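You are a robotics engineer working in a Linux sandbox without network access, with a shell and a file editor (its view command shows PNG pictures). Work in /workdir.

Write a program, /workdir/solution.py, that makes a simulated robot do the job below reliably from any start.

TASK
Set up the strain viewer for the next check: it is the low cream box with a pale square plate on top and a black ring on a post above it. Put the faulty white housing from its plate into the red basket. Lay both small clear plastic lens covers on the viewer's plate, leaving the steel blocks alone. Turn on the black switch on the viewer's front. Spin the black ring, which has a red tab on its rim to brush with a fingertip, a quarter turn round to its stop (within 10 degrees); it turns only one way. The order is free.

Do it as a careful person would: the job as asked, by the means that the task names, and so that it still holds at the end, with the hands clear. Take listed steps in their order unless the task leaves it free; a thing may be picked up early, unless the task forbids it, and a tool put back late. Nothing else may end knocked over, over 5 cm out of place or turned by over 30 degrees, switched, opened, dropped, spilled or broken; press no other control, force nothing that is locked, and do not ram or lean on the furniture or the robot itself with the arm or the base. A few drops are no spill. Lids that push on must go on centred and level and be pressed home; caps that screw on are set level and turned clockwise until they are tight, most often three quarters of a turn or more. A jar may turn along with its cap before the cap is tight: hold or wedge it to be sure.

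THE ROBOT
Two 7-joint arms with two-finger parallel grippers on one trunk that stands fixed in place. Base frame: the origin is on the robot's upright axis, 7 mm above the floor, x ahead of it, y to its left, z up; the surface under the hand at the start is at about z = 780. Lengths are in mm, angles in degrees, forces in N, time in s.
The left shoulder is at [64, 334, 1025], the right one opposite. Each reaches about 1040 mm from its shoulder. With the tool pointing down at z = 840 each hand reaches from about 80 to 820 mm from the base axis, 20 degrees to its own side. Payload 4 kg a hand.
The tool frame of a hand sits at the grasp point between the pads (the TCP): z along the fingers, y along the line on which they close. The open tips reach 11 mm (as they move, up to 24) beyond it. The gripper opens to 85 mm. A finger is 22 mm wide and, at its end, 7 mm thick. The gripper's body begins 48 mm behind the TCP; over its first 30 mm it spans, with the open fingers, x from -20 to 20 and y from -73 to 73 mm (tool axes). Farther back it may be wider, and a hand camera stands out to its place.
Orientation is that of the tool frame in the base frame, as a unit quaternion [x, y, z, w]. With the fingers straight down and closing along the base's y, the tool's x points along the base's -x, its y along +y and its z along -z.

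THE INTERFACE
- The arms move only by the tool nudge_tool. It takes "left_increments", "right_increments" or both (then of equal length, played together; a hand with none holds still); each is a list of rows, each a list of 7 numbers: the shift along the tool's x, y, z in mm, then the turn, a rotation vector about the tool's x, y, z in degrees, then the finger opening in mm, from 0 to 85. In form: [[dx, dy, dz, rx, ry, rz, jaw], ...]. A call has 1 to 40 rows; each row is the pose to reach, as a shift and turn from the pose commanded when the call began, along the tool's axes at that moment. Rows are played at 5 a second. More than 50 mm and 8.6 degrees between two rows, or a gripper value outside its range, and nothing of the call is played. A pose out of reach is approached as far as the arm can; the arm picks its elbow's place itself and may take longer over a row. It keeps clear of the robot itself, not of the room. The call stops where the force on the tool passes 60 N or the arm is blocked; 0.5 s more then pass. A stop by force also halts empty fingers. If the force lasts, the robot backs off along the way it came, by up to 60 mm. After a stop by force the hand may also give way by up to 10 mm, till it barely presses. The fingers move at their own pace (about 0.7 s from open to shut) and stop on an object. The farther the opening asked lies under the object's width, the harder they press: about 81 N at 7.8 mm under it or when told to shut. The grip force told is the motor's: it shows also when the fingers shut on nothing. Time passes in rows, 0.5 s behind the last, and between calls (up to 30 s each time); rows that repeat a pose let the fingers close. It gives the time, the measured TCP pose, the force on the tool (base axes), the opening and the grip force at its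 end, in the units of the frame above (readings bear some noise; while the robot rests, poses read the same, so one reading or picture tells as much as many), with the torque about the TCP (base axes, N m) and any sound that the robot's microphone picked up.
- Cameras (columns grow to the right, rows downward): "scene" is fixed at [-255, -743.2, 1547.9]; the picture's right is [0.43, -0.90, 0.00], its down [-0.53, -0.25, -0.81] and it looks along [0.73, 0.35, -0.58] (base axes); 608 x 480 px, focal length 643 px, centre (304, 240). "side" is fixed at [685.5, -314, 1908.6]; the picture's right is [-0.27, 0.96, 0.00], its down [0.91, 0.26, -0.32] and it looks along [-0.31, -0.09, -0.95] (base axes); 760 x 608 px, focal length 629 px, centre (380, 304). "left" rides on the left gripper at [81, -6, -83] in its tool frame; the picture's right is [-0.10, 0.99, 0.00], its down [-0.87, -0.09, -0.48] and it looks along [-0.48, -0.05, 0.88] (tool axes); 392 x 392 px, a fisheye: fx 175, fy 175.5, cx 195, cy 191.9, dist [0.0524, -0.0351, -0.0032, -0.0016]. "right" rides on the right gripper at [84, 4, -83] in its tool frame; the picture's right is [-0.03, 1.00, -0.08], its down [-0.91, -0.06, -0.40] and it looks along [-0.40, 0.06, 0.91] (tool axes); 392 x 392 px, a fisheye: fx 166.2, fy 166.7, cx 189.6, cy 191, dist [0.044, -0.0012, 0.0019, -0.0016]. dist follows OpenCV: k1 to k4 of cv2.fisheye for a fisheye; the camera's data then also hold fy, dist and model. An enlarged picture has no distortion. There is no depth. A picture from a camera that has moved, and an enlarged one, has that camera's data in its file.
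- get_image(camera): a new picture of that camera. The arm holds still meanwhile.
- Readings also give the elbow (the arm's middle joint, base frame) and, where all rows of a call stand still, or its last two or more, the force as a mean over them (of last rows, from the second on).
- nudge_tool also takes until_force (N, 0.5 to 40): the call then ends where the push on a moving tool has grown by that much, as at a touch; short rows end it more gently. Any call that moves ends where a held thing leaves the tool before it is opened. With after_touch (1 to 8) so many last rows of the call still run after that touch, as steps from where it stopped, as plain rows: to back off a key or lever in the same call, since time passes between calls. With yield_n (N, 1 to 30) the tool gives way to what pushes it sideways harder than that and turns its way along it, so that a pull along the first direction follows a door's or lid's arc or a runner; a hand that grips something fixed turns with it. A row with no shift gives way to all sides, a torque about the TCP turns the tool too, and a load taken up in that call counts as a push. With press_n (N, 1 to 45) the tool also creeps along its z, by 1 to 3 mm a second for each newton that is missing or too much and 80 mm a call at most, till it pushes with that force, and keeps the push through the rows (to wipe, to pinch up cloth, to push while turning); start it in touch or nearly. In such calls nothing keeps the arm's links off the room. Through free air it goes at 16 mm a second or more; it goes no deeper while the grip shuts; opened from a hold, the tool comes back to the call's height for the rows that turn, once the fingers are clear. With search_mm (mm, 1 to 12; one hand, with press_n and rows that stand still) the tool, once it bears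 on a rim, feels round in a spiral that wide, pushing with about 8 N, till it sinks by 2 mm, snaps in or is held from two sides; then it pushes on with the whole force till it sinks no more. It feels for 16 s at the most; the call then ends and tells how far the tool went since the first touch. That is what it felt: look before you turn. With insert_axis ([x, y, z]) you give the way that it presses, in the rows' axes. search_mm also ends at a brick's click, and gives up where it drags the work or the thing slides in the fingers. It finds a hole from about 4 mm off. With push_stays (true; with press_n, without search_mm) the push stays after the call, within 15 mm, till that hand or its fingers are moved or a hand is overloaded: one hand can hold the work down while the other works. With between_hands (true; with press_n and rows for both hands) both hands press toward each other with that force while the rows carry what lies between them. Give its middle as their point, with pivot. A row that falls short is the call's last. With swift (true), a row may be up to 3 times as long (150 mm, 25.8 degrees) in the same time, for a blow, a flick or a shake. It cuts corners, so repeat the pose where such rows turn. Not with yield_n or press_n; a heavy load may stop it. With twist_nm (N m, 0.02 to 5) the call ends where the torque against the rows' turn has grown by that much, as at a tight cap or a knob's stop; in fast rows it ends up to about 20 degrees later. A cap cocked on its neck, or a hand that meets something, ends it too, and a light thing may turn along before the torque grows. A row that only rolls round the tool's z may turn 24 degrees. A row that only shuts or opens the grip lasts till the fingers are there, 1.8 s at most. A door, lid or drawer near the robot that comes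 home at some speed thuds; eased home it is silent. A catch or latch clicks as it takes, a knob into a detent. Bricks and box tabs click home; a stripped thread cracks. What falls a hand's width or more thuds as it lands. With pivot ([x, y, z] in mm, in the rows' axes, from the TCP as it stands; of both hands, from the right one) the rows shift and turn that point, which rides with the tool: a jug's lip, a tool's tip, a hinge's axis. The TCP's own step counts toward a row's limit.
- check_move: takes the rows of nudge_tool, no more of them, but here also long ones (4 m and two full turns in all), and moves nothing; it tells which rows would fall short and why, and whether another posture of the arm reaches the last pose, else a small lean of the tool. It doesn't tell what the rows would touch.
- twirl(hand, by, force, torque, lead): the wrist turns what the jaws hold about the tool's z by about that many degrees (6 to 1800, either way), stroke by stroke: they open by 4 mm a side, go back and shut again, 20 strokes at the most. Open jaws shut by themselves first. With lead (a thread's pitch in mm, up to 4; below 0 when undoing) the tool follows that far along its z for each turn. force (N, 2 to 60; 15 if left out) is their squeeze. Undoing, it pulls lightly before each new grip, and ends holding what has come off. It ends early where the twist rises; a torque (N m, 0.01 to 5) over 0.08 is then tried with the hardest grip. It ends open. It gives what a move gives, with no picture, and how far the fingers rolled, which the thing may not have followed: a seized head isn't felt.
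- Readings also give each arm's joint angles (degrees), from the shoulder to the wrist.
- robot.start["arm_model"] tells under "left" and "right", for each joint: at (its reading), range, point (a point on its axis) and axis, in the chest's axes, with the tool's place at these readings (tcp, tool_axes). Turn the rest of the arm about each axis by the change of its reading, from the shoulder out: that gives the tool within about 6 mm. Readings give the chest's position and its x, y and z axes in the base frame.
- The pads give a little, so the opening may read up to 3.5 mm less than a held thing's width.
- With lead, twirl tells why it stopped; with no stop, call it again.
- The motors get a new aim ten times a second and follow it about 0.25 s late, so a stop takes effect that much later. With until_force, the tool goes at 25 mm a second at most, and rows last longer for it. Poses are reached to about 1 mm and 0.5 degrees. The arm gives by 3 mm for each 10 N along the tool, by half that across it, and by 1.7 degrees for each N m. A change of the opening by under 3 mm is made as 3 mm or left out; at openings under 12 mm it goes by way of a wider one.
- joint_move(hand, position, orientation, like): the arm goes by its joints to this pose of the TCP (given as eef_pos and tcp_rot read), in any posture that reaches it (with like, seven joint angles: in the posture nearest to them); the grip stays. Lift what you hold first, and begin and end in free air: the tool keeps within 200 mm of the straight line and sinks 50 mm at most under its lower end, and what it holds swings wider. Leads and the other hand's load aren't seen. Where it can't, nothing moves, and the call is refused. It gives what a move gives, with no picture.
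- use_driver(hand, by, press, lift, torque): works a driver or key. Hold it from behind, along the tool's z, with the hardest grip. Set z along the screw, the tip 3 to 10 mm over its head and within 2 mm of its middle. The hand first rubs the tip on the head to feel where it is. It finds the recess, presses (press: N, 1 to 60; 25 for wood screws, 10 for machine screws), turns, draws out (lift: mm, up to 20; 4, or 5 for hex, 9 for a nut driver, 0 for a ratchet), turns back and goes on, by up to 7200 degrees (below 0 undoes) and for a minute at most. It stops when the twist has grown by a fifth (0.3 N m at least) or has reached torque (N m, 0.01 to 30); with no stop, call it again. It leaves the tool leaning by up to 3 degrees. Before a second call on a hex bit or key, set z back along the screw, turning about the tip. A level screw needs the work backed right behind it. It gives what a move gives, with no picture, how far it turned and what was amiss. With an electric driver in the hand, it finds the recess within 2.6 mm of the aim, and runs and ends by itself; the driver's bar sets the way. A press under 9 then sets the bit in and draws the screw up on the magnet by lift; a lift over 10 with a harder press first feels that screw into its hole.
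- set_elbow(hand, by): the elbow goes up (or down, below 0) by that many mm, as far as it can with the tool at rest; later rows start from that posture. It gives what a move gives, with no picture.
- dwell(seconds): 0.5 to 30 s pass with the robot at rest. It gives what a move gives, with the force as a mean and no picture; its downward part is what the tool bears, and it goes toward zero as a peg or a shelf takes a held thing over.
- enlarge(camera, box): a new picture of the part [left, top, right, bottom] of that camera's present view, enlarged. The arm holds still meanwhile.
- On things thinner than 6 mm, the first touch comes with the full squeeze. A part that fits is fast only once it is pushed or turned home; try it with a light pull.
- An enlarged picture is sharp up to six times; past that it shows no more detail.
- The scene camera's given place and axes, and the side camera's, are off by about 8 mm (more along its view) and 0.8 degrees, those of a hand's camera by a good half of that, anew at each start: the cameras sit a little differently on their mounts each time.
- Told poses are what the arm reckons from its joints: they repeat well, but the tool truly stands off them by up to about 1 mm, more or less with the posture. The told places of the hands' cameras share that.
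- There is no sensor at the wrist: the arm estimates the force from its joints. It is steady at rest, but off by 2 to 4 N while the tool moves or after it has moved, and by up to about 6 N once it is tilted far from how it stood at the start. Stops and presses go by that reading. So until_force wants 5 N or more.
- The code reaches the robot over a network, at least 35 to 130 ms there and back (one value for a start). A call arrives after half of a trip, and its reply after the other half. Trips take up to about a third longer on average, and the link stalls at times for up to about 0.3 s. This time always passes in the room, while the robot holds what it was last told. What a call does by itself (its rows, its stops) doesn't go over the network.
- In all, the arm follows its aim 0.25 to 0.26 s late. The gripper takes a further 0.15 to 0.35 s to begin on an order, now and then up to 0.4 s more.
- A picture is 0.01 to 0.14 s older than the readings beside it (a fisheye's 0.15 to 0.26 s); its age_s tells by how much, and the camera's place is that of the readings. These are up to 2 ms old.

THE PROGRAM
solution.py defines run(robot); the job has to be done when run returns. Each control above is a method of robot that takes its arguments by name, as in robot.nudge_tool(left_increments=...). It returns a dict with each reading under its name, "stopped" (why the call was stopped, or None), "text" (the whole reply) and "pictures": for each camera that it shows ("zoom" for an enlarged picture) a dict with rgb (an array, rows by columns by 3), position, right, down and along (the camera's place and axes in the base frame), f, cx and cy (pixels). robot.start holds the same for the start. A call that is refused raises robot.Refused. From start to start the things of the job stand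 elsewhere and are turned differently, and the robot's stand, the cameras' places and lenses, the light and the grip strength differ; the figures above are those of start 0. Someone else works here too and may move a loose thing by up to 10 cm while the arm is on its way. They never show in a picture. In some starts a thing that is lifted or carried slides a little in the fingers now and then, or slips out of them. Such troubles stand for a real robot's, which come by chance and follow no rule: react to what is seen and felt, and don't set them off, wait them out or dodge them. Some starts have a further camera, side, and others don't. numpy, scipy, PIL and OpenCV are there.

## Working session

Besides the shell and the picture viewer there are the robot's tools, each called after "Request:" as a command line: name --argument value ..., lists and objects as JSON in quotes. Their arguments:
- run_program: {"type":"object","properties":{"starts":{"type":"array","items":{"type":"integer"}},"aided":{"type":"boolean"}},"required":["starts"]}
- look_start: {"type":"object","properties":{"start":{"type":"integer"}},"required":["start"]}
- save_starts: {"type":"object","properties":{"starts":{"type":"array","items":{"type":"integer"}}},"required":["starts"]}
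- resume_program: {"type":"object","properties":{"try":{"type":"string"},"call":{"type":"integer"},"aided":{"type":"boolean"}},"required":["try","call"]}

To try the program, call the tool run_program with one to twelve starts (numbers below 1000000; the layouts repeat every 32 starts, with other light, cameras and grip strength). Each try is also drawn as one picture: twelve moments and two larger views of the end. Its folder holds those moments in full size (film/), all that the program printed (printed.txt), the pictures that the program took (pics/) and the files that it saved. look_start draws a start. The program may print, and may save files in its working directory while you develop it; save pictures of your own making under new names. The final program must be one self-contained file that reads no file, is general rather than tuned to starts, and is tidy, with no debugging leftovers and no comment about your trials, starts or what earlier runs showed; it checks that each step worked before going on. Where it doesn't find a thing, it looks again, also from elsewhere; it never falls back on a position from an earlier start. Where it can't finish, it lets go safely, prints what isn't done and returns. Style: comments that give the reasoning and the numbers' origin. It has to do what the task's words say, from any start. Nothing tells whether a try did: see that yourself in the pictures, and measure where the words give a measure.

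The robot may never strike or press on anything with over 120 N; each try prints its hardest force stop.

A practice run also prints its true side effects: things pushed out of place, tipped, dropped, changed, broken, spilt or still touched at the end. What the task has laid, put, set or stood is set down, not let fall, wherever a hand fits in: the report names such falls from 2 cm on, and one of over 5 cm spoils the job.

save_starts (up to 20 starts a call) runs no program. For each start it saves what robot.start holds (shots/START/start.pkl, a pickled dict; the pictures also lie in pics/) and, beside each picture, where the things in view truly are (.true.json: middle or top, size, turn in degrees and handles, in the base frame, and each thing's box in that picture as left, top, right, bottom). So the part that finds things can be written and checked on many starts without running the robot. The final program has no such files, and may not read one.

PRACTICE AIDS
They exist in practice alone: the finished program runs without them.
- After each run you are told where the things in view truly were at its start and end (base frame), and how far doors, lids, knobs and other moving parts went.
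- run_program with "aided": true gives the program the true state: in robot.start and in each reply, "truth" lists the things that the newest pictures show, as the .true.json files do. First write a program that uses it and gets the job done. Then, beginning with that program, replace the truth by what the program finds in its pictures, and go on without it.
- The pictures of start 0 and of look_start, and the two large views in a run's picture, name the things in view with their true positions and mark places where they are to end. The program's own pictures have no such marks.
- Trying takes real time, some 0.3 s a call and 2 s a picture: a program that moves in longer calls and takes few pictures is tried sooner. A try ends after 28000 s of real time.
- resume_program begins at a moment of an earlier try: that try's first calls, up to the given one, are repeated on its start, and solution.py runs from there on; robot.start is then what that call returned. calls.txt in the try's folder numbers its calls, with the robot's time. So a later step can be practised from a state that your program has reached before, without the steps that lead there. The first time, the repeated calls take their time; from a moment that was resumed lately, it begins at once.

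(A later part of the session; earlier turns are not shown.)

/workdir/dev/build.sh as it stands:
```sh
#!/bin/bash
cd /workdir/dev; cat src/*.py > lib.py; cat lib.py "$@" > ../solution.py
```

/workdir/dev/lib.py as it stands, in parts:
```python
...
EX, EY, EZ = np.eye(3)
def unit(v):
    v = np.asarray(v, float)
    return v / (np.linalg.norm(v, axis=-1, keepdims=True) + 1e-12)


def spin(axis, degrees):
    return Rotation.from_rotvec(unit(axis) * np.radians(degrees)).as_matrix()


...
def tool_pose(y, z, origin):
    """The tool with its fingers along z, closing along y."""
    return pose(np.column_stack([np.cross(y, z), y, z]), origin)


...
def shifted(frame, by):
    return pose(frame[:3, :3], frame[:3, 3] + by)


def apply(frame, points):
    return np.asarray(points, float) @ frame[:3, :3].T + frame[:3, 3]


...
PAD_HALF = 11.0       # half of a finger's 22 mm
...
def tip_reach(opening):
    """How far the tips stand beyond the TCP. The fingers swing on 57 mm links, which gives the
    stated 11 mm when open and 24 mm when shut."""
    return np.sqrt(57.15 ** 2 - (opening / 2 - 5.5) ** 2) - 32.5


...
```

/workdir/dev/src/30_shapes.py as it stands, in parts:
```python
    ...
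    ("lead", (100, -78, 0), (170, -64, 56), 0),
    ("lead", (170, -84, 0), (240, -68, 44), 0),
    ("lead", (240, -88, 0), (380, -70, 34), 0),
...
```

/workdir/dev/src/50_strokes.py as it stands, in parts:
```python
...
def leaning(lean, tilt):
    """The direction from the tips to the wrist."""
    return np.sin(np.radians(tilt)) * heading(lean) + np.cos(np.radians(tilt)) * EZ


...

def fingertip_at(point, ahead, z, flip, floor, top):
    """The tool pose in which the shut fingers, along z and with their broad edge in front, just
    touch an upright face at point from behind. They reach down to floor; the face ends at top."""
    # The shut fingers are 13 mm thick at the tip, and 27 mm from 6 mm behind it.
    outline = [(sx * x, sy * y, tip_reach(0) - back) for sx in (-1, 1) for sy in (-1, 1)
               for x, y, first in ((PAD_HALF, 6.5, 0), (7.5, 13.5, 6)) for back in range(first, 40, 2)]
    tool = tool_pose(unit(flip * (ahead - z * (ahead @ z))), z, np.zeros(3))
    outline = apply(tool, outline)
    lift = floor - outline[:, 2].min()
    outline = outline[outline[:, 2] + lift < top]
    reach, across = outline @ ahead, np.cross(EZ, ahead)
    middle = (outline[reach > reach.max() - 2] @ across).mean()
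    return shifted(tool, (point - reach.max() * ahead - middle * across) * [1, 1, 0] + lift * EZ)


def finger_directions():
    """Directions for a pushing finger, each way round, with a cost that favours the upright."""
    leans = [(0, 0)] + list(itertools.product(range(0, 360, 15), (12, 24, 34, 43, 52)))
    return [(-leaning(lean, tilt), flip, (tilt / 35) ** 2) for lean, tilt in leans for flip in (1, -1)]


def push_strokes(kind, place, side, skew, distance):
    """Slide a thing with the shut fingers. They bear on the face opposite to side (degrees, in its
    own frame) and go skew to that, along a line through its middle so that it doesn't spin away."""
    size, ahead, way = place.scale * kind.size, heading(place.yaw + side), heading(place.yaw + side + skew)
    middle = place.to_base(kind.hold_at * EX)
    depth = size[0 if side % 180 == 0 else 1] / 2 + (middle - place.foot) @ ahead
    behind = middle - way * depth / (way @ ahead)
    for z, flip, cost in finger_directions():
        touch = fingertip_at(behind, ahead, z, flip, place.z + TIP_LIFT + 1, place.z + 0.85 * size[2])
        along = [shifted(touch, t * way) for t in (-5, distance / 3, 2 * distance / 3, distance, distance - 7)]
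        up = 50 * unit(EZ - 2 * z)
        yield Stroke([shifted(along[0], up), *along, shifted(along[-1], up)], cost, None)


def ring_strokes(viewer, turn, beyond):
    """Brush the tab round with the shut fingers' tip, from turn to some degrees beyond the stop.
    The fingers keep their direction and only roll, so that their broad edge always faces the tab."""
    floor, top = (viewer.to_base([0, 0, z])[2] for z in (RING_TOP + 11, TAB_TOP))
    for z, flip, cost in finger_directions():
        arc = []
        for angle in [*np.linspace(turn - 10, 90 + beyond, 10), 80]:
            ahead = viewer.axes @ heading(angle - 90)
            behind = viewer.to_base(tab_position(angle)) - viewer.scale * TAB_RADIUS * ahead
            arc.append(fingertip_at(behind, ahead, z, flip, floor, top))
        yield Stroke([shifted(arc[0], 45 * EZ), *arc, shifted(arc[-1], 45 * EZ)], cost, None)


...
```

```bash
cd /workdir/dev; export OMP_NUM_THREADS=1 OPENBLAS_NUM_THREADS=1; python3 - <<'E'
p='src/30_shapes.py'; s=open(p).read()
s=s.replace('("lead", (170, -84, 0)','("lead", (170, -84, 16)')
open(p,'w').write(s)
p='src/50_strokes.py'; s=open(p).read()
old=s[s.index("def fingertip_at("):s.index("def push_strokes(")]
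s=s.replace(old,'''# The shut fingers are 13 mm thick at the tip, and 27 mm from 6 mm behind it.
FINGERTIP = np.array([(sx * x, sy * y, tip_reach(0) - back) for sx in (-1, 1) for sy in (-1, 1)
                      for x, y, first in ((PAD_HALF, 6.5, 0), (7.5, 13.5, 6)) for back in range(first, 40, 2)])


def fingertip_at(point, ahead, z, roll, floor, top):
    """The tool pose in which the shut fingers, along z, just touch an upright face at point from
    behind. They reach down to floor; the face ends at top. At a roll of 0 or 180 degrees their
    broad edge is in front."""
    tool = tool_pose(spin(z, roll) @ unit(ahead - z * (ahead @ z)), z, np.zeros(3))
    outline = apply(tool, FINGERTIP)
    lift = floor - outline[:, 2].min()
    outline = outline[outline[:, 2] + lift < top]
    reach, across = outline @ ahead, np.cross(EZ, ahead)
    middle = (outline[reach > reach.max() - 2] @ across).mean()
    return shifted(tool, (point - reach.max() * ahead - middle * across) * [1, 1, 0] + lift * EZ)


def finger_directions(step, rolls):
    """Directions and rolls for a pushing finger, with a cost that favours the upright and the square."""
    leans = [(0, 0)] + list(itertools.product(range(0, 360, step), (15, 30, 42, 52)))
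    return [(-leaning(lean, tilt), roll + flip, (tilt / 35) ** 2 + abs(roll) / 8)
            for lean, tilt in leans for roll in rolls for flip in (0, 180)]


''')
s=s.replace('''    for z, flip, cost in finger_directions():
        touch = fingertip_at(behind, ahead, z, flip,''','''    for z, roll, cost in finger_directions(8, (0, -25, 25)):
        touch = fingertip_at(behind, ahead, z, roll,''')
s=s.replace("for z, flip, cost in finger_directions():","for z, roll, cost in finger_directions(20, [0]):").replace("fingertip_at(behind, ahead, z, flip, floor, top)","fingertip_at(behind, ahead, z, roll, floor, top)")
open(p,'w').write(s)
E
./build.sh aided.py; python3 t1.py; python3 fake.py 7 25
```

```text
90 [True, True, True, False, False]
256 [((-4.3, 'post'), (-0.3, 'lead'), (-4.3, 'post'), [0.19, -0.76, -0.62]), ((-2.1, 'target'), (1.1, 'lead'), (-2.1, 'target'), [0.19, -0.76, -0.62]), ((1.4, 'lead'), (1.4, 'lead'), (1.8, 'post'), [0.16, -0.65, -0.74])] 0
25 0; 45 0; 70 0; 100 0; 
90 [True, True, True, True, True]
258 [((-2.8, 'post'), (1.2, 'lead'), (-2.8, 'post'), [0.3, -0.73, -0.62]), ((-2.2, 'post'), (1.1, 'lead'), (-2.2, 'post'), [0.19, -0.76, -0.62]), ((-1.4, 'post'), (1.4, 'lead'), (-1.4, 'post'), [0.16, -0.65, -0.74])] 0
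25 0; 45 0; 70 15; 100 19; 
0 [True, True, True, True, True]
264 [((-20.8, 'post'), (-11.5, 'foot'), (-20.8, 'post'), [0.16, -0.65, -0.74]), ((-20.1, 'box'), (-11.6, 'foot'), (-20.1, 'box'), [0.19, -0.76, -0.62]), ((-20.1, 'box'), (-11.6, 'foot'), (-20.1, 'box'), [0.19, -0.76, -0.62])] 0
25 4; 45 6; 70 4; 100 0; 
0 [True, True, True, True, True]
248 [((-20.1, 'box'), (-11.6, 'foot'), (-20.1, 'box'), [0.19, -0.76, -0.62]), ((-18.0, 'post'), (-11.3, 'foot'), (-18.0, 'post'), [0.25, -0.62, -0.74]), ((-18.0, 'post'), (-11.3, 'foot'), (-18.0, 'post'), [0.25, -0.62, -0.74])] 0
25 4; 45 6; 70 2; 100 0; 
LAYOUT 7 None [([49.0, 47.0], 132), ([-28.0, 333.0], 27), ([40.0, -174.0], 110), ([191.0, -15.0], 2)]
  plan 23 housing (7.3, -10, 37, 'dn') 2s
  plan 65 lens cover (6.1, 90, 44, 'dn') 3s
  plan 107 lens cover None 1s
  plan 107 lens cover None 1s
Trying again: the hand can't get at the lens cover.
  plan 108 lens cover None 1s
  plan 108 lens cover None 1s
Trying again: the hand can't get at the lens cover.
  plan 109 lens cover None 1s
  plan 109 lens cover None 1s
Trying again: the hand can't get at the lens cover.
  plan 110 lens cover None 1s
  plan 110 lens cover None 1s
Trying again: the hand can't get at the lens cover.
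  plan 111 lens cover None 1s
  plan 111 lens cover None 1s
Trying again: the hand can't get at the lens cover.
  plan 111 lens cover None 1s
  plan 111 lens cover None 1s
Trying again: the hand can't get at the lens cover.
  plan 112 lens cover None 1s
  plan 112 lens cover None 1s
Trying again: the hand can't get at the lens cover.
  plan 113 lens cover None 1s
  plan 113 lens cover None 1s
Trying again: the hand can't get at the lens cover.
Could not lay the other lens cover on the plate: the lens cover didn't get there in eight tries.Traceback (most recent call last):
  File "/workdir/dev/fake.py", line 51, in <module>
    fake_run(*map(int,a.split(':')))
    ~~~~~~~~^^^^^^^^^^^^^^^^^^^^^^^^
  File "/workdir/dev/fake.py", line 48, in fake_run
    t0=time.time(); job.run(); print('  sim',round(R.t),'cpu',round(time.time()-t0),flush=True)
                    ~~~~~~~^^
  File "<string>", line 1289, in run
  File "<string>", line 1271, in attempt
  File "<string>", line 1256, in switch_on
TypeError: fake_run.<locals>.work() missing 1 required positional argument: 'guard'
```

```bash
cd /workdir/dev; ls -la . src; wc -l src/*.py; cat build.sh; cat src/10_base.py src/30_shapes.py
```

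```text
.:
total 2700
drwxr-xr-x 3 agent agent    4096 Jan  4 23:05 .
drwxr-xr-x 7 agent agent    4096 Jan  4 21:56 ..
-rw-r--r-- 1 agent agent   10369 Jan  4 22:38 a.txt
-rw-r--r-- 1 agent agent    6032 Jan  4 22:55 aided.py
-rw-r--r-- 1 agent agent    1178 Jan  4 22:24 b.txt
-rwxr-xr-x 1 agent agent      85 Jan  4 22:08 build.sh
-rw-r--r-- 1 agent agent    1919 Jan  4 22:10 dbg.py
-rw-r--r-- 1 agent agent    4370 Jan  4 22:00 ef.py
-rw-r--r-- 1 agent agent    2942 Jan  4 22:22 fake.py
-rw-r--r-- 1 agent agent    2645 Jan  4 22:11 feas.py
-rw-r--r-- 1 agent agent    3109 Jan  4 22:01 fitv.py
-rw-r--r-- 1 agent agent   68047 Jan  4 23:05 lib.py
-rw-r--r-- 1 agent agent     454 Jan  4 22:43 logs.py
-rw-r--r-- 1 agent agent 1322881 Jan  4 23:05 m1.png
-rw-r--r-- 1 agent agent 1231537 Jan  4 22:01 m2.png
-rw-r--r-- 1 agent agent    1802 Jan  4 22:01 meas.py
-rw-r--r-- 1 agent agent     389 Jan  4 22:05 meas2.py
-rw-r--r-- 1 agent agent     706 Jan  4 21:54 mont.py
-rw-r--r-- 1 agent agent    4364 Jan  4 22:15 probe1.py
-rw-r--r-- 1 agent agent     855 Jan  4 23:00 probe2.py
-rw-r--r-- 1 agent agent     751 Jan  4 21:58 rel.py
-rw-r--r-- 1 agent agent    1673 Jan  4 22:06 room.py
drwxr-xr-x 2 agent agent    4096 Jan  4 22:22 src
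-rw-r--r-- 1 agent agent   15710 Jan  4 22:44 st.py
-rw-r--r-- 1 agent agent    1260 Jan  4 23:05 t1.py
-rw-r--r-- 1 agent agent    1247 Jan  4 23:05 t2.py
-rw-r--r-- 1 agent agent    1418 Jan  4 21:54 truths.py
-rw-r--r-- 1 agent agent    1467 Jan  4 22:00 vis0.py

src:
total 92
drwxr-xr-x 2 agent agent  4096 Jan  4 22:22 .
drwxr-xr-x 3 agent agent  4096 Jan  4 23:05 ..
-rw-r--r-- 1 agent agent  2595 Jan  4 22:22 10_base.py
-rw-r--r-- 1 agent agent  8970 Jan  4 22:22 20_arm.py
-rw-r--r-- 1 agent agent  3545 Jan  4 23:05 30_shapes.py
-rw-r--r-- 1 agent agent 10052 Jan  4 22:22 40_plan.py
-rw-r--r-- 1 agent agent  4625 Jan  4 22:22 45_scene.py
-rw-r--r-- 1 agent agent  9507 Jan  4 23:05 50_strokes.py
-rw-r--r-- 1 agent agent  3747 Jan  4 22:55 55_body.py
-rw-r--r-- 1 agent agent  2304 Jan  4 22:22 60_camera.py
-rw-r--r-- 1 agent agent 22702 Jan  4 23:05 80_job.py
   90 src/10_base.py
  152 src/20_arm.py
   76 src/30_shapes.py
  176 src/40_plan.py
   91 src/45_scene.py
  156 src/50_strokes.py
   83 src/55_body.py
   41 src/60_camera.py
  428 src/80_job.py
 1293 total
#!/bin/bash
cd /workdir/dev; cat src/*.py > lib.py; cat lib.py "$@" > ../solution.py
import itertools
from collections import namedtuple

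import cv2
import numpy as np
from scipy.spatial import ConvexHull
from scipy.spatial.transform import Rotation

# ----------------------------------------------------------------------------------------------
# Geometry helpers. Lengths are in mm; a pose is a 4 x 4 matrix in the base frame.
# ----------------------------------------------------------------------------------------------

EX, EY, EZ = np.eye(3)


def unit(v):
    v = np.asarray(v, float)
    return v / (np.linalg.norm(v, axis=-1, keepdims=True) + 1e-12)


def spin(axis, degrees):
    return Rotation.from_rotvec(unit(axis) * np.radians(degrees)).as_matrix()


def heading(degrees):
    return np.array([np.cos(np.radians(degrees)), np.sin(np.radians(degrees)), 0.0])


def pose(axes, origin):
    out = np.zeros(np.shape(axes)[:-2] + (4, 4))
    out[..., :3, :3], out[..., :3, 3], out[..., 3, 3] = axes, origin, 1.0
    return out


def tool_pose(y, z, origin):
    """The tool with its fingers along z, closing along y."""
    return pose(np.column_stack([np.cross(y, z), y, z]), origin)


def told_pose(picture):
    return pose(np.column_stack([picture[k] for k in ("right", "down", "along")]), picture["position"])


def shifted(frame, by):
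    return pose(frame[:3, :3], frame[:3, 3] + by)


def apply(frame, points):
    return np.asarray(points, float) @ frame[:3, :3].T + frame[:3, 3]


def corners(low, high):
    return np.array(list(itertools.product(*zip(low, high))), float)


def degrees_apart(a, b):
    """The angle between two poses' axes."""
    return np.degrees(np.arccos(np.clip(((a[:3, :3] * b[:3, :3]).sum() - 1) / 2, -1, 1)))


class Place(namedtuple("Place", "x y z yaw scale pitch roll", defaults=(0.0, 0.0))):
    """Where a thing is: the middle of its foot, its turn (degrees) and its size against the model."""

    @property
    def foot(self):
        return np.array(self[:3])

    @property
    def axes(self):
        return Rotation.from_euler("ZYX", [self.yaw, self.pitch, self.roll], degrees=True).as_matrix()

    @property
    def level(self):
        """Its pose, without any pitch and roll."""
        return pose(spin(EZ, self.yaw), self.foot)

    def moved(self, by):
        return Place(*(self.foot + by), *self[3:])

    def to_base(self, points):
        return self.scale * np.asarray(points, float) @ self.axes.T + self.foot

    def to_model(self, points):
        return (np.asarray(points, float) - self.foot) @ self.axes / self.scale


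class Trouble(Exception):
    """A step didn't work; the message says why."""


# ----------------------------------------------------------------------------------------------
# Shapes. They were measured on rectified pictures and are given at the workplace's middle size;
# the whole workplace is up to 8 percent larger or smaller, and that factor is found with the
# viewer. The viewer's frame: origin on the bench under the plate's middle, x from its front to
# its back, z up.
# ----------------------------------------------------------------------------------------------

BENCH_HEIGHT = 820.0
BENCH = (-260.0, -300.0, 470.0, 780.0)     # the top from its edges to the upstand and the light booth
FOOT_TOP, BOX_TOP, PLATE_TOP = 14.0, 90.0, 92.0
RING_MIDDLE = np.array([-5.0, 0.0, 283.0])
RING_TOP, TAB_TOP, TAB_ORBIT, TAB_RADIUS = 291.0, 325.0, 60.0, 7.2
SWITCH_HUB = np.array([-108.0, 0.0, 52.0])  # where the paddle leaves its collar
PADDLE_THICKNESS = 10.0
COVER_SIZE = np.array([53.0, 35.0, 15.5])
HOUSING_SIZE = np.array([67.0, 48.0, 20.0])
BASKET_SIZE = np.array([236.0, 176.0, 61.0])
BASKET_FLOOR = 4.0

# What the arm keeps off: name, lowest corner, highest corner and the radius of the upright edges.
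# The viewer is bolted to the bench, so the other fixtures are given in its frame too.
FIXTURES = [
    ("bench", (-260, -300, -800), (490, 2500, 0), 0),
    ("box", (-100, -100, 0), (100, 100, PLATE_TOP), 0),
    ("foot", (-120, -120, 0), (160, 120, 17), 0),
    ("post", (115, -10, 0), (135, 10, 300), 10),
    ("post", (65, -12, 275), (135, 12, 290), 0),
    ("ring", (-72, -67, 275), (62, 67, RING_TOP), 67),
    ("switch", (-129, -14, 38), (-100, 14, 66), 0),
    ("lead", (100, -78, 0), (170, -64, 56), 0),
    ("lead", (170, -84, 16), (240, -68, 44), 0),
    ("lead", (240, -88, 0), (380, -70, 34), 0),
    ("lead", (380, -88, 0), (470, -70, 70), 0),
    ("gauge", (-100, 470, 0), (140, 630, 40), 0),
    ("gauge", (-55, 510, 0), (135, 590, 355), 0),
    ("steel blocks", (340, 440, 0), (450, 660, 35), 0),
    ("light booth", (-20, 780, 0), (470, 1500, 530), 0),
    ("upstand", (465, -305, 0), (600, 2500, 160), 0),
    ("window sill", (470, 200, 0), (600, 2500, 1500), 0),
    ("wall", (545, -2500, -800), (900, 2500, 1500), 0),
    ("second bench", (-2500, -1500, -800), (-470, -470, 10), 0),
    ("second bench", (-2500, -1500, 0), (-520, -560, 700), 0),
]

# The robot's own stand in the base frame, 20 mm too large: beam, mast and head.
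STAND = [
    ("stand", (-110, -490, 0), (195, 490, 760), 0),
    ("stand", (-90, -55, 740), (20, 55, 1500), 30),
    ("stand", (-160, -150, 1440), (100, 150, 1800), 30),
]


def tab_position(turn):
    """The tab points to the viewer's front at 0 and goes round anticlockwise, seen from above."""
    return RING_MIDDLE * [1, 1, 0] - TAB_ORBIT * heading(turn)


def tab_block(turn):
    x, y, _ = tab_position(turn)
    return [("tab", (x - 8, y - 8, RING_TOP), (x + 8, y + 8, TAB_TOP), 8)]


def solid_block(name, size):
    return [(name, size * [-0.5, -0.5, 0], size * [0.5, 0.5, 1], 5)]


def basket_blocks():
    """The walls flare from a floor of 190 x 130 to the rim; each is taken as three steps."""
    blocks = [("basket floor", (-95, -65, 0), (95, 65, BASKET_FLOOR), 0)]
    for low, high, inner, outer in ((0, 20, 0, 12), (20, 40, 5, 17), (40, BASKET_SIZE[2], 10, 23)):
        x0, x1, y0, y1 = 95 + inner, 95 + outer, 65 + inner, 65 + outer
        for a, b in (((x0, -y1), (x1, y1)), ((-x1, -y1), (-x0, y1)), ((-x1, y0), (x1, y1)), ((-x1, -y1), (x1, -y0))):
            blocks.append(("basket", (*a, low), (*b, high), 0))
    return blocks
```

```bash
cd /workdir/dev; cat src/45_scene.py src/50_strokes.py src/55_body.py src/60_camera.py
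```

```text
# ----------------------------------------------------------------------------------------------
# What is known about the workplace.
# ----------------------------------------------------------------------------------------------

# hold_at: where along its length a thing is gripped. sides: the directions, in its own frame, from
# which the hand may come. tilts: the fingers' angles from the upright that are tried.
Kind = namedtuple("Kind", "name size hold_at sides tilts")
HOUSING = Kind("housing", HOUSING_SIZE, -8.0, (0, 180), (5, 20, 30, 37, 44, 50, 57, 64))   # by its two tall walls
COVER = Kind("lens cover", COVER_SIZE, 0.0, (0, 90, 180, 270), (5, 20, 30, 37, 44, 57))
BASKET = Kind("basket", BASKET_SIZE, 0.0, (), ())


class Thing:
    def __init__(self, kind):
        self.kind, self.place, self.shape = kind, None, None
        self.views = []      # the pictures that show it at this place

    def moved_to(self, place):
        self.place, self.views = place, []


class Scene:
    def __init__(self):
        self.viewer, self.ring_turn = None, 0.0
        self.housing, self.basket, self.covers = Thing(HOUSING), Thing(BASKET), [Thing(COVER), Thing(COVER)]

    def room(self, arm_spheres=NO_LOAD, target=None, without=None):
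        groups = [(self.viewer, FIXTURES + tab_block(self.ring_turn))]
        if self.basket.place and self.basket is not without:
            groups.append((self.basket.place, basket_blocks()))
        for thing in (self.housing, *self.covers):
            if thing.place and thing is not without:
                groups.append((thing.place, solid_block("target" if thing is target else "thing", thing.kind.size)))
        return Room(groups, arm_spheres)

    def in_basket(self, place):
        if not self.basket.place:
            return False
        x, y, z = np.abs(self.basket.place.to_model(place.foot))
        return x < 95 and y < 65 and z < 30

    def on_plate(self, place):
        """A cover reaches 30 mm from its middle, so this keeps all of it on the plate of 140 mm."""
        x, y, z = np.abs(self.viewer.to_model(place.foot) - PLATE_TOP * EZ)
        return max(x, y) < 40 and z < 5

    def resting(self, place):
        """The place let down on to whatever is under it."""
        x, y, _ = self.viewer.to_model(place.foot)
        if max(abs(x), abs(y)) < 96:
            height = PLATE_TOP
        elif 100 < x < 160 and abs(y) < 120:
            height = FOOT_TOP
        else:
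            height = BASKET_FLOOR * self.in_basket(place._replace(z=self.viewer.z))
        return place._replace(z=self.viewer.z + self.viewer.scale * height)

    def support(self, place):
        """The names of the blocks that a thing at this place lies on."""
        height = self.viewer.to_model(place.foot)[2]
        if self.in_basket(place):
            return "basket floor", "bench"
        return ("box",) if height > 60 else ("foot",) if height > 10 else ("bench",)

    def is_free(self, thing, place, gap):
        """Whether the thing could lie here: well on a surface, and with this gap all round."""
        x, y, z = self.viewer.to_model(place.foot)
        on_top = max(abs(x), abs(y)) < 76 if z > 60 else x > BENCH[0] + 45 and y > BENCH[1] + 45
        rim = place.to_base(thing.kind.size * list(itertools.product((-0.5, 0, 0.5), (-0.5, 0, 0.5), [0.4])))
        return on_top and self.room(without=thing).gap(rim[None], np.zeros(1), self.support(place))[0] >= gap

    # Spots are pairs of a place and its cost.

    def basket_spots(self):
        basket = self.basket.place
        return [(Place(*basket.to_base([x, y, BASKET_FLOOR]), basket.yaw + turn, basket.scale), np.hypot(x, 2 * y) / 200)
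                for x, y, turn in itertools.product((-50, 0, 50), (-20, 0, 20), range(0, 360, 30))]

    def plate_spots(self):
        """Toward the plate's corners, so that either cover leaves room for the other and the fingers."""
        return [(Place(*self.viewer.to_base([x, y, PLATE_TOP]), self.viewer.yaw + turn, self.viewer.scale), 0.0)
                for x, y, turn in itertools.product((-29, 29), (-29, 29), range(0, 360, 15))]

    def open_spots(self, thing):
        """Bare bench to the left and right of the viewer, for a change of grip."""
        spots = [Place(*self.viewer.to_base([x, y, 0]), 0.0, self.viewer.scale)
                 for x, y in itertools.product((-190, -110, -30, 50), (-215, -180, 185, 225))]
        spots = [s for s in spots if np.linalg.norm(s.foot - thing.place.foot) > 40 and self.is_free(thing, s, 35)]
        return [(spot._replace(yaw=turn), 0.0) for spot in spots for turn in range(0, 360, 30)]


# ----------------------------------------------------------------------------------------------
# Strokes: the tool's ways to take, set down, turn and look.
# ----------------------------------------------------------------------------------------------

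TIP_LIFT = 2.5    # the pads' lowest corner over the surface: the cameras find heights to about 1 mm

# tool: the tool's pose in the thing's level frame. lean: the level direction from the thing to the
# wrist, in degrees in that frame. tilt: the fingers' angle from the upright.
Grip = namedtuple("Grip", "tool lean tilt width opening load cost")


def leaning(lean, tilt):
    """The direction from the tips to the wrist."""
    return np.sin(np.radians(tilt)) * heading(lean) + np.cos(np.radians(tilt)) * EZ


def grips(kind, scale):
    """Grips across a flat thing. The fingers close level and tilt about the line on which they
    close, because the ring hangs over the plate and an upright hand doesn't fit under it.
    Where reach or the post forbid a square grip, the fingers may stand skew to the sides; the thing
    then either turns square as they close or is held by the pads' edges."""
    size, hold = scale * kind.size, scale * kind.hold_at * EX
    radius = size[2] / 2
    xs, ys = (np.linspace(radius - half, half - radius, n) for half, n in zip(size[:2] / 2 + 1, (4, 2)))
    spheres = np.array([(x, y, radius) for x in xs for y in ys])
    skews = (0, -10, 10, -20, 20)
    for side, skew, tilt, flip, raised in itertools.product(kind.sides, skews, kind.tilts, (1, -1), (0, 4)):
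        width, length = size[[1, 0]] if side % 180 == 0 else size[[0, 1]]
        if raised and tilt < 45:      # a higher grip only serves to keep a low hand off the surface
            continue
        tool = tool_pose(flip * heading(side + skew + 90), -leaning(side + skew, tilt), np.zeros(3))
        pad = apply(tool, [(x, 0, tip_reach(width) - back) for x in np.linspace(-PAD_HALF, PAD_HALF, 8)
                           for back in range(0, 38, 3)])
        lift = TIP_LIFT + raised - pad[:, 2].min()
        # The part of the pad that lies on the thing's side is centred on the place to hold.
        contact = pad[pad[:, 2] + lift < size[2]].mean(0)
        tool = shifted(tool, hold + [-contact[0], -contact[1], lift])
        centres = np.vstack([(spheres - hold) @ spin(EZ, turn).T + hold for turn in {0, skew}])
        load = np.column_stack([apply(np.linalg.inv(tool), centres), np.full(len(centres), radius)])
        span = width * np.cos(np.radians(skew)) + length * abs(np.sin(np.radians(skew)))
        cost = (tilt / 60) ** 2 + (skew / 11) ** 2 + raised / 2.5 + 0.5 * (width > length)
        yield Grip(tool, side + skew, tilt, width, min(span + 15, WIDE_OPEN), load, cost)


def landings(grip, place, cost=0.0):
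    """Strokes that end with the grip on a thing at this place: in along one of several slopes (the
    flat, long ones pass under the ring), and the last few mm straight down."""
    end = place.level @ grip.tool
    for slope, length, drop in ((0, 70, 14), (min(grip.tilt, 50), 60, 12), (68, 80, 6), (80, 140, 5)):
        way = length * leaning(place.yaw + grip.lean, slope)
        poses = [shifted(end, drop * EZ + t * way) for t in np.linspace(1, 0, 5)] + [end]
        yield Stroke(poses, cost + length / 200 + 3 / drop, place)


# The shut fingers are 13 mm thick at the tip, and 27 mm from 6 mm behind it.
FINGERTIP = np.array([(sx * x, sy * y, tip_reach(0) - back) for sx in (-1, 1) for sy in (-1, 1)
                      for x, y, first in ((PAD_HALF, 6.5, 0), (7.5, 13.5, 6)) for back in range(first, 40, 2)])


def fingertip_at(point, ahead, z, roll, floor, top):
    """The tool pose in which the shut fingers, along z, just touch an upright face at point from
    behind. They reach down to floor; the face ends at top. At a roll of 0 or 180 degrees their
    broad edge is in front."""
    tool = tool_pose(spin(z, roll) @ unit(ahead - z * (ahead @ z)), z, np.zeros(3))
    outline = apply(tool, FINGERTIP)
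    lift = floor - outline[:, 2].min()
    outline = outline[outline[:, 2] + lift < top]
    reach, across = outline @ ahead, np.cross(EZ, ahead)
    middle = (outline[reach > reach.max() - 2] @ across).mean()
    return shifted(tool, (point - reach.max() * ahead - middle * across) * [1, 1, 0] + lift * EZ)


def finger_directions(step, rolls):
    """Directions and rolls for a pushing finger, with a cost that favours the upright and the square."""
    leans = [(0, 0)] + list(itertools.product(range(0, 360, step), (15, 30, 42, 52)))
    return [(-leaning(lean, tilt), roll + flip, (tilt / 35) ** 2 + abs(roll) / 8)
            for lean, tilt in leans for roll in rolls for flip in (0, 180)]


def push_strokes(kind, place, side, skew, distance):
    """Slide a thing with the shut fingers. They bear on the face opposite to side (degrees, in its
    own frame) and go skew to that, along a line through its middle so that it doesn't spin away."""
    size, ahead, way = place.scale * kind.size, heading(place.yaw + side), heading(place.yaw + side + skew)
    middle = place.to_base(kind.hold_at * EX)
    depth = size[0 if side % 180 == 0 else 1] / 2 + (middle - place.foot) @ ahead
    behind = middle - way * depth / (way @ ahead)
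    for z, roll, cost in finger_directions(8, (0, -25, 25)):
        touch = fingertip_at(behind, ahead, z, roll, place.z + TIP_LIFT + 1, place.z + 0.85 * size[2])
        along = [shifted(touch, t * way) for t in (-5, distance / 3, 2 * distance / 3, distance, distance - 7)]
        up = 50 * unit(EZ - 2 * z)
        yield Stroke([shifted(along[0], up), *along, shifted(along[-1], up)], cost, None)


def ring_strokes(viewer, turn, beyond):
    """Brush the tab round with the shut fingers' tip, from turn to some degrees beyond the stop.
    The fingers keep their direction and only roll, so that their broad edge always faces the tab."""
    floor, top = (viewer.to_base([0, 0, z])[2] for z in (RING_TOP + 11, TAB_TOP))
    for z, roll, cost in finger_directions(20, [0]):
        arc = []
        for angle in [*np.linspace(turn - 10, 90 + beyond, 10), 80]:
            ahead = viewer.axes @ heading(angle - 90)
            behind = viewer.to_base(tab_position(angle)) - viewer.scale * TAB_RADIUS * ahead
            arc.append(fingertip_at(behind, ahead, z, roll, floor, top))
        yield Stroke([shifted(arc[0], 45 * EZ), *arc, shifted(arc[-1], 45 * EZ)], cost, None)


SWITCH_OPENING = 50.0     # the idle finger then stays well clear of the 30 mm paddle


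def switch_strokes(viewer, turn, beyond):
    """Push the paddle's upper end over with one pad, from turn to some degrees beyond ON.
    A gripped paddle would swing the wrist through 440 mm, which the arm often can't follow; this way
    the hand keeps its attitude. slant is the fingers' angle from the switch's axis, cant the pad's
    angle from the upright; the paddle goes from 45 degrees left of the upright to 45 right."""
    axis, scale = viewer.axes[:, 0], viewer.scale

    def blade(angle):
        along = viewer.axes @ spin(EX, angle) @ EZ
        return along, np.cross(axis, along)

    for slant, cant, flip in itertools.product(range(40, 91, 10), (-30, -20, -10, 0, 10), (1, -1)):
        up, ahead = blade(cant)
        sin, cos = np.sin(np.radians(slant)), np.cos(np.radians(slant))
        z, edge = cos * axis - sin * up, sin * axis + cos * up
        # The pad's inner corner stays 2 mm off the collar. The point that bears lies further along
        # the tip's edge, where that leaves the paddle, 18 mm out from the collar.
        run = min(2 * PAD_HALF, (18 * scale - 2) / sin)
        to_tcp = (run - PAD_HALF) * edge - tip_reach(SWITCH_OPENING) * z + SWITCH_OPENING / 2 * ahead
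        hub = viewer.to_base(SWITCH_HUB) - (2 + run * sin) * axis
        arc = []
        for angle in np.linspace(turn, 90 + beyond, 9) - 45:
            along, normal = blade(angle)
            # While the paddle leans toward the pad, its end bears on the pad's face; the tip reaches
            # well past it, or it would ride up on the end. Later the tip bears on the paddle's face,
            # and reaches less far, for a longer lever.
            end = hub + scale * (14 * along - PADDLE_THICKNESS / 2 * normal)
            past = scale * np.interp(angle, (-25, 15), (8.5, 5.0))
            arc.append(tool_pose(flip * ahead, z, end - past * (up if angle < cant else along) + to_tcp))
        come, leave = shifted(arc[0], -6 * ahead), shifted(arc[-1], -8 * blade(45)[1])
        yield Stroke([shifted(come, -50 * z), come, *arc, leave, shifted(leave, -50 * z)],
                     ((cant + 20) / 20) ** 2 + ((slant - 70) / 30) ** 2, None)


def look_strokes(arm, target, distances, elevations, azimuths=range(0, 360, 30)):
    """Poses from which the hand's camera sees the target. It is kept 18 degrees above the middle
    of the picture, which leaves some 27 degrees round it free of the fingers."""
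    ray = arm.camera[:3, :3] @ spin(EX, 18) @ EZ
    in_tool = tool_pose(unit(np.cross(ray, EX)), ray, arm.camera[:3, 3])
    for distance, elevation, azimuth in itertools.product(distances, elevations, azimuths):
        out = np.cos(np.radians(elevation)) * heading(azimuth) + np.sin(np.radians(elevation)) * EZ
        eye = target + distance * out
        for roll in range(0, 360, 45):
            in_base = tool_pose(spin(out, roll) @ heading(azimuth + 90), -out, eye)
            yield Stroke([in_base @ np.linalg.inv(in_tool)], distance / 150, eye)


# ----------------------------------------------------------------------------------------------
# Driving the arms.
# ----------------------------------------------------------------------------------------------

GUARD = 8.0       # N that end a stroke as a touch: twice the error of the force reading


class Refusal(Trouble):
    pass


class Body:
    """Turns poses and postures into the robot's controls, and keeps the latest readings."""

    def __init__(self, robot):
        self.robot, self.reading = robot, robot.start
        self.arms = [Arm(hand, robot.start) for hand in ("left", "right")]
        self.jaw = {arm: min(self.width(arm), WIDE_OPEN) for arm in self.arms}
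        self.aim = {arm: self.tool(arm) for arm in self.arms}     # rows count from the pose last commanded

    def tool(self, arm):
        return arm.read_pose(self.reading)

    def joints(self, arm):
        return arm.read_joints(self.reading)

    def width(self, arm):
        return self.reading[arm.hand + "_width"]

    def force(self, arm):
        return np.array(self.reading[arm.hand + "_ft_force"])

    def send(self, control, **arguments):
        """Returns why the call was stopped, or None."""
        try:
            reply = getattr(self.robot, control)(**arguments)
        except self.robot.Refused as refusal:
            raise Refusal(f"the robot refused a move ({refusal})") from None
        self.reading = {**self.reading, **reply}
        return reply["stopped"]

    def note_aim(self, arm, goal):
        cut_short = self.reading["stopped"] or "out of reach" in self.reading["text"]
        self.aim[arm] = self.tool(arm) if cut_short else goal

    def glide(self, arm, poses, step=20.0, guard=None):
        """Through the poses in straight lines, step mm and 6 degrees a row at the most.
        Returns why it was stopped, or None."""
        path = [self.aim[arm]]
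        for goal in poses:
            here = path[-1]
            shift, turn = goal[:3, 3] - here[:3, 3], Rotation.from_matrix(here[:3, :3].T @ goal[:3, :3]).as_rotvec()
            count = int(max(np.linalg.norm(shift) / step, np.degrees(np.linalg.norm(turn)) / 6)) + 1
            path += [pose(here[:3, :3] @ Rotation.from_rotvec(t * turn).as_matrix(), here[:3, 3] + t * shift)
                     for t in np.arange(1, count + 1) / count]
        for first in range(1, len(path), 40):
            part = path[first:first + 40]
            steps = np.linalg.inv(self.aim[arm]) @ np.array(part)
            rows = np.column_stack([steps[:, :3, 3], Rotation.from_matrix(steps[:, :3, :3]).as_rotvec(degrees=True),
                                    np.full(len(steps), self.jaw[arm])])
            arguments = {arm.hand + "_increments": rows.tolist(), **({"until_force": guard} if guard else {})}
            stopped = self.send("nudge_tool", **arguments)
            self.note_aim(arm, part[-1])
            if stopped:
                return stopped
        return None

    def set_jaw(self, arm, opening):
        """The gripper may take 0.75 s to begin and 0.7 s to move, so the pose is held for six rows."""
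        self.jaw[arm] = float(np.clip(opening, 0, WIDE_OPEN))
        self.send("nudge_tool", **{arm.hand + "_increments": [[0, 0, 0, 0, 0, 0, self.jaw[arm]]] * 6})
        self.note_aim(arm, self.aim[arm])

    def go_to(self, arm, posture):
        """Returns why it was stopped, or None."""
        goal = arm.forward(posture)[0][0]
        stopped = self.send("joint_move", hand=arm.hand, position=goal[:3, 3].tolist(),
                            orientation=Rotation.from_matrix(goal[:3, :3]).as_quat().tolist(),
                            like=np.degrees(posture).tolist())
        self.note_aim(arm, goal)
        return stopped


# ----------------------------------------------------------------------------------------------
# Cameras. All looking is done in enlarged pictures: they are sharper and have no distortion.
# ----------------------------------------------------------------------------------------------


class Camera:
    def __init__(self, name, picture, arm=None):
        self.name, self.arm, self.told = name, arm, told_pose(picture)
        self.size = np.array(picture["rgb"].shape[1::-1])
        self.focal = np.array([picture["f"], picture.get("fy", picture["f"])])
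        self.centre = np.array([picture["cx"], picture["cy"]])
        self.fisheye = picture["dist"] if picture.get("model") == "fisheye" else None
        self.error = np.zeros(6)     # how it truly sits against its told place: mm and degrees in its own axes

    def corrected(self, told):
        return told @ pose(Rotation.from_rotvec(self.error[3:], degrees=True).as_matrix(), self.error[:3])

    def now(self, reading):
        return self.corrected(self.arm.read_pose(reading) @ self.arm.camera if self.arm else self.told)

    def pixels(self, reading, points):
        """Where points lie in the whole picture, and whether they are in it. More than 56 degrees
        off a fisheye's axis, an enlarged picture is too stretched to be of use."""
        local = apply(np.linalg.inv(self.now(reading)), points)
        off_axis = np.arctan2(np.linalg.norm(local[:, :2], axis=1), local[:, 2])
        angle = np.minimum(off_axis, np.radians(58))[:, None]
        if self.fisheye is None:
            radius = np.tan(angle)
        else:
            radius = angle * np.polyval([*self.fisheye[::-1], 1], angle ** 2)
        pixels = self.centre + self.focal * radius * unit(local[:, :2])
        return pixels, (off_axis < np.radians(56)) & ((pixels > 0) & (pixels < self.size)).all(1)

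    def box(self, reading, points):
        """The part of the picture to enlarge for these points; past six times nothing is gained."""
        pixels = np.clip(self.pixels(reading, points)[0], 0, self.size)
        half = np.maximum(np.ptp(pixels, axis=0), self.size / 7) / 2
        middle = np.clip((pixels.min(0) + pixels.max(0)) / 2, half, self.size - half)
        return np.round([*(middle - half), *(middle + half)]).astype(int).tolist()
```

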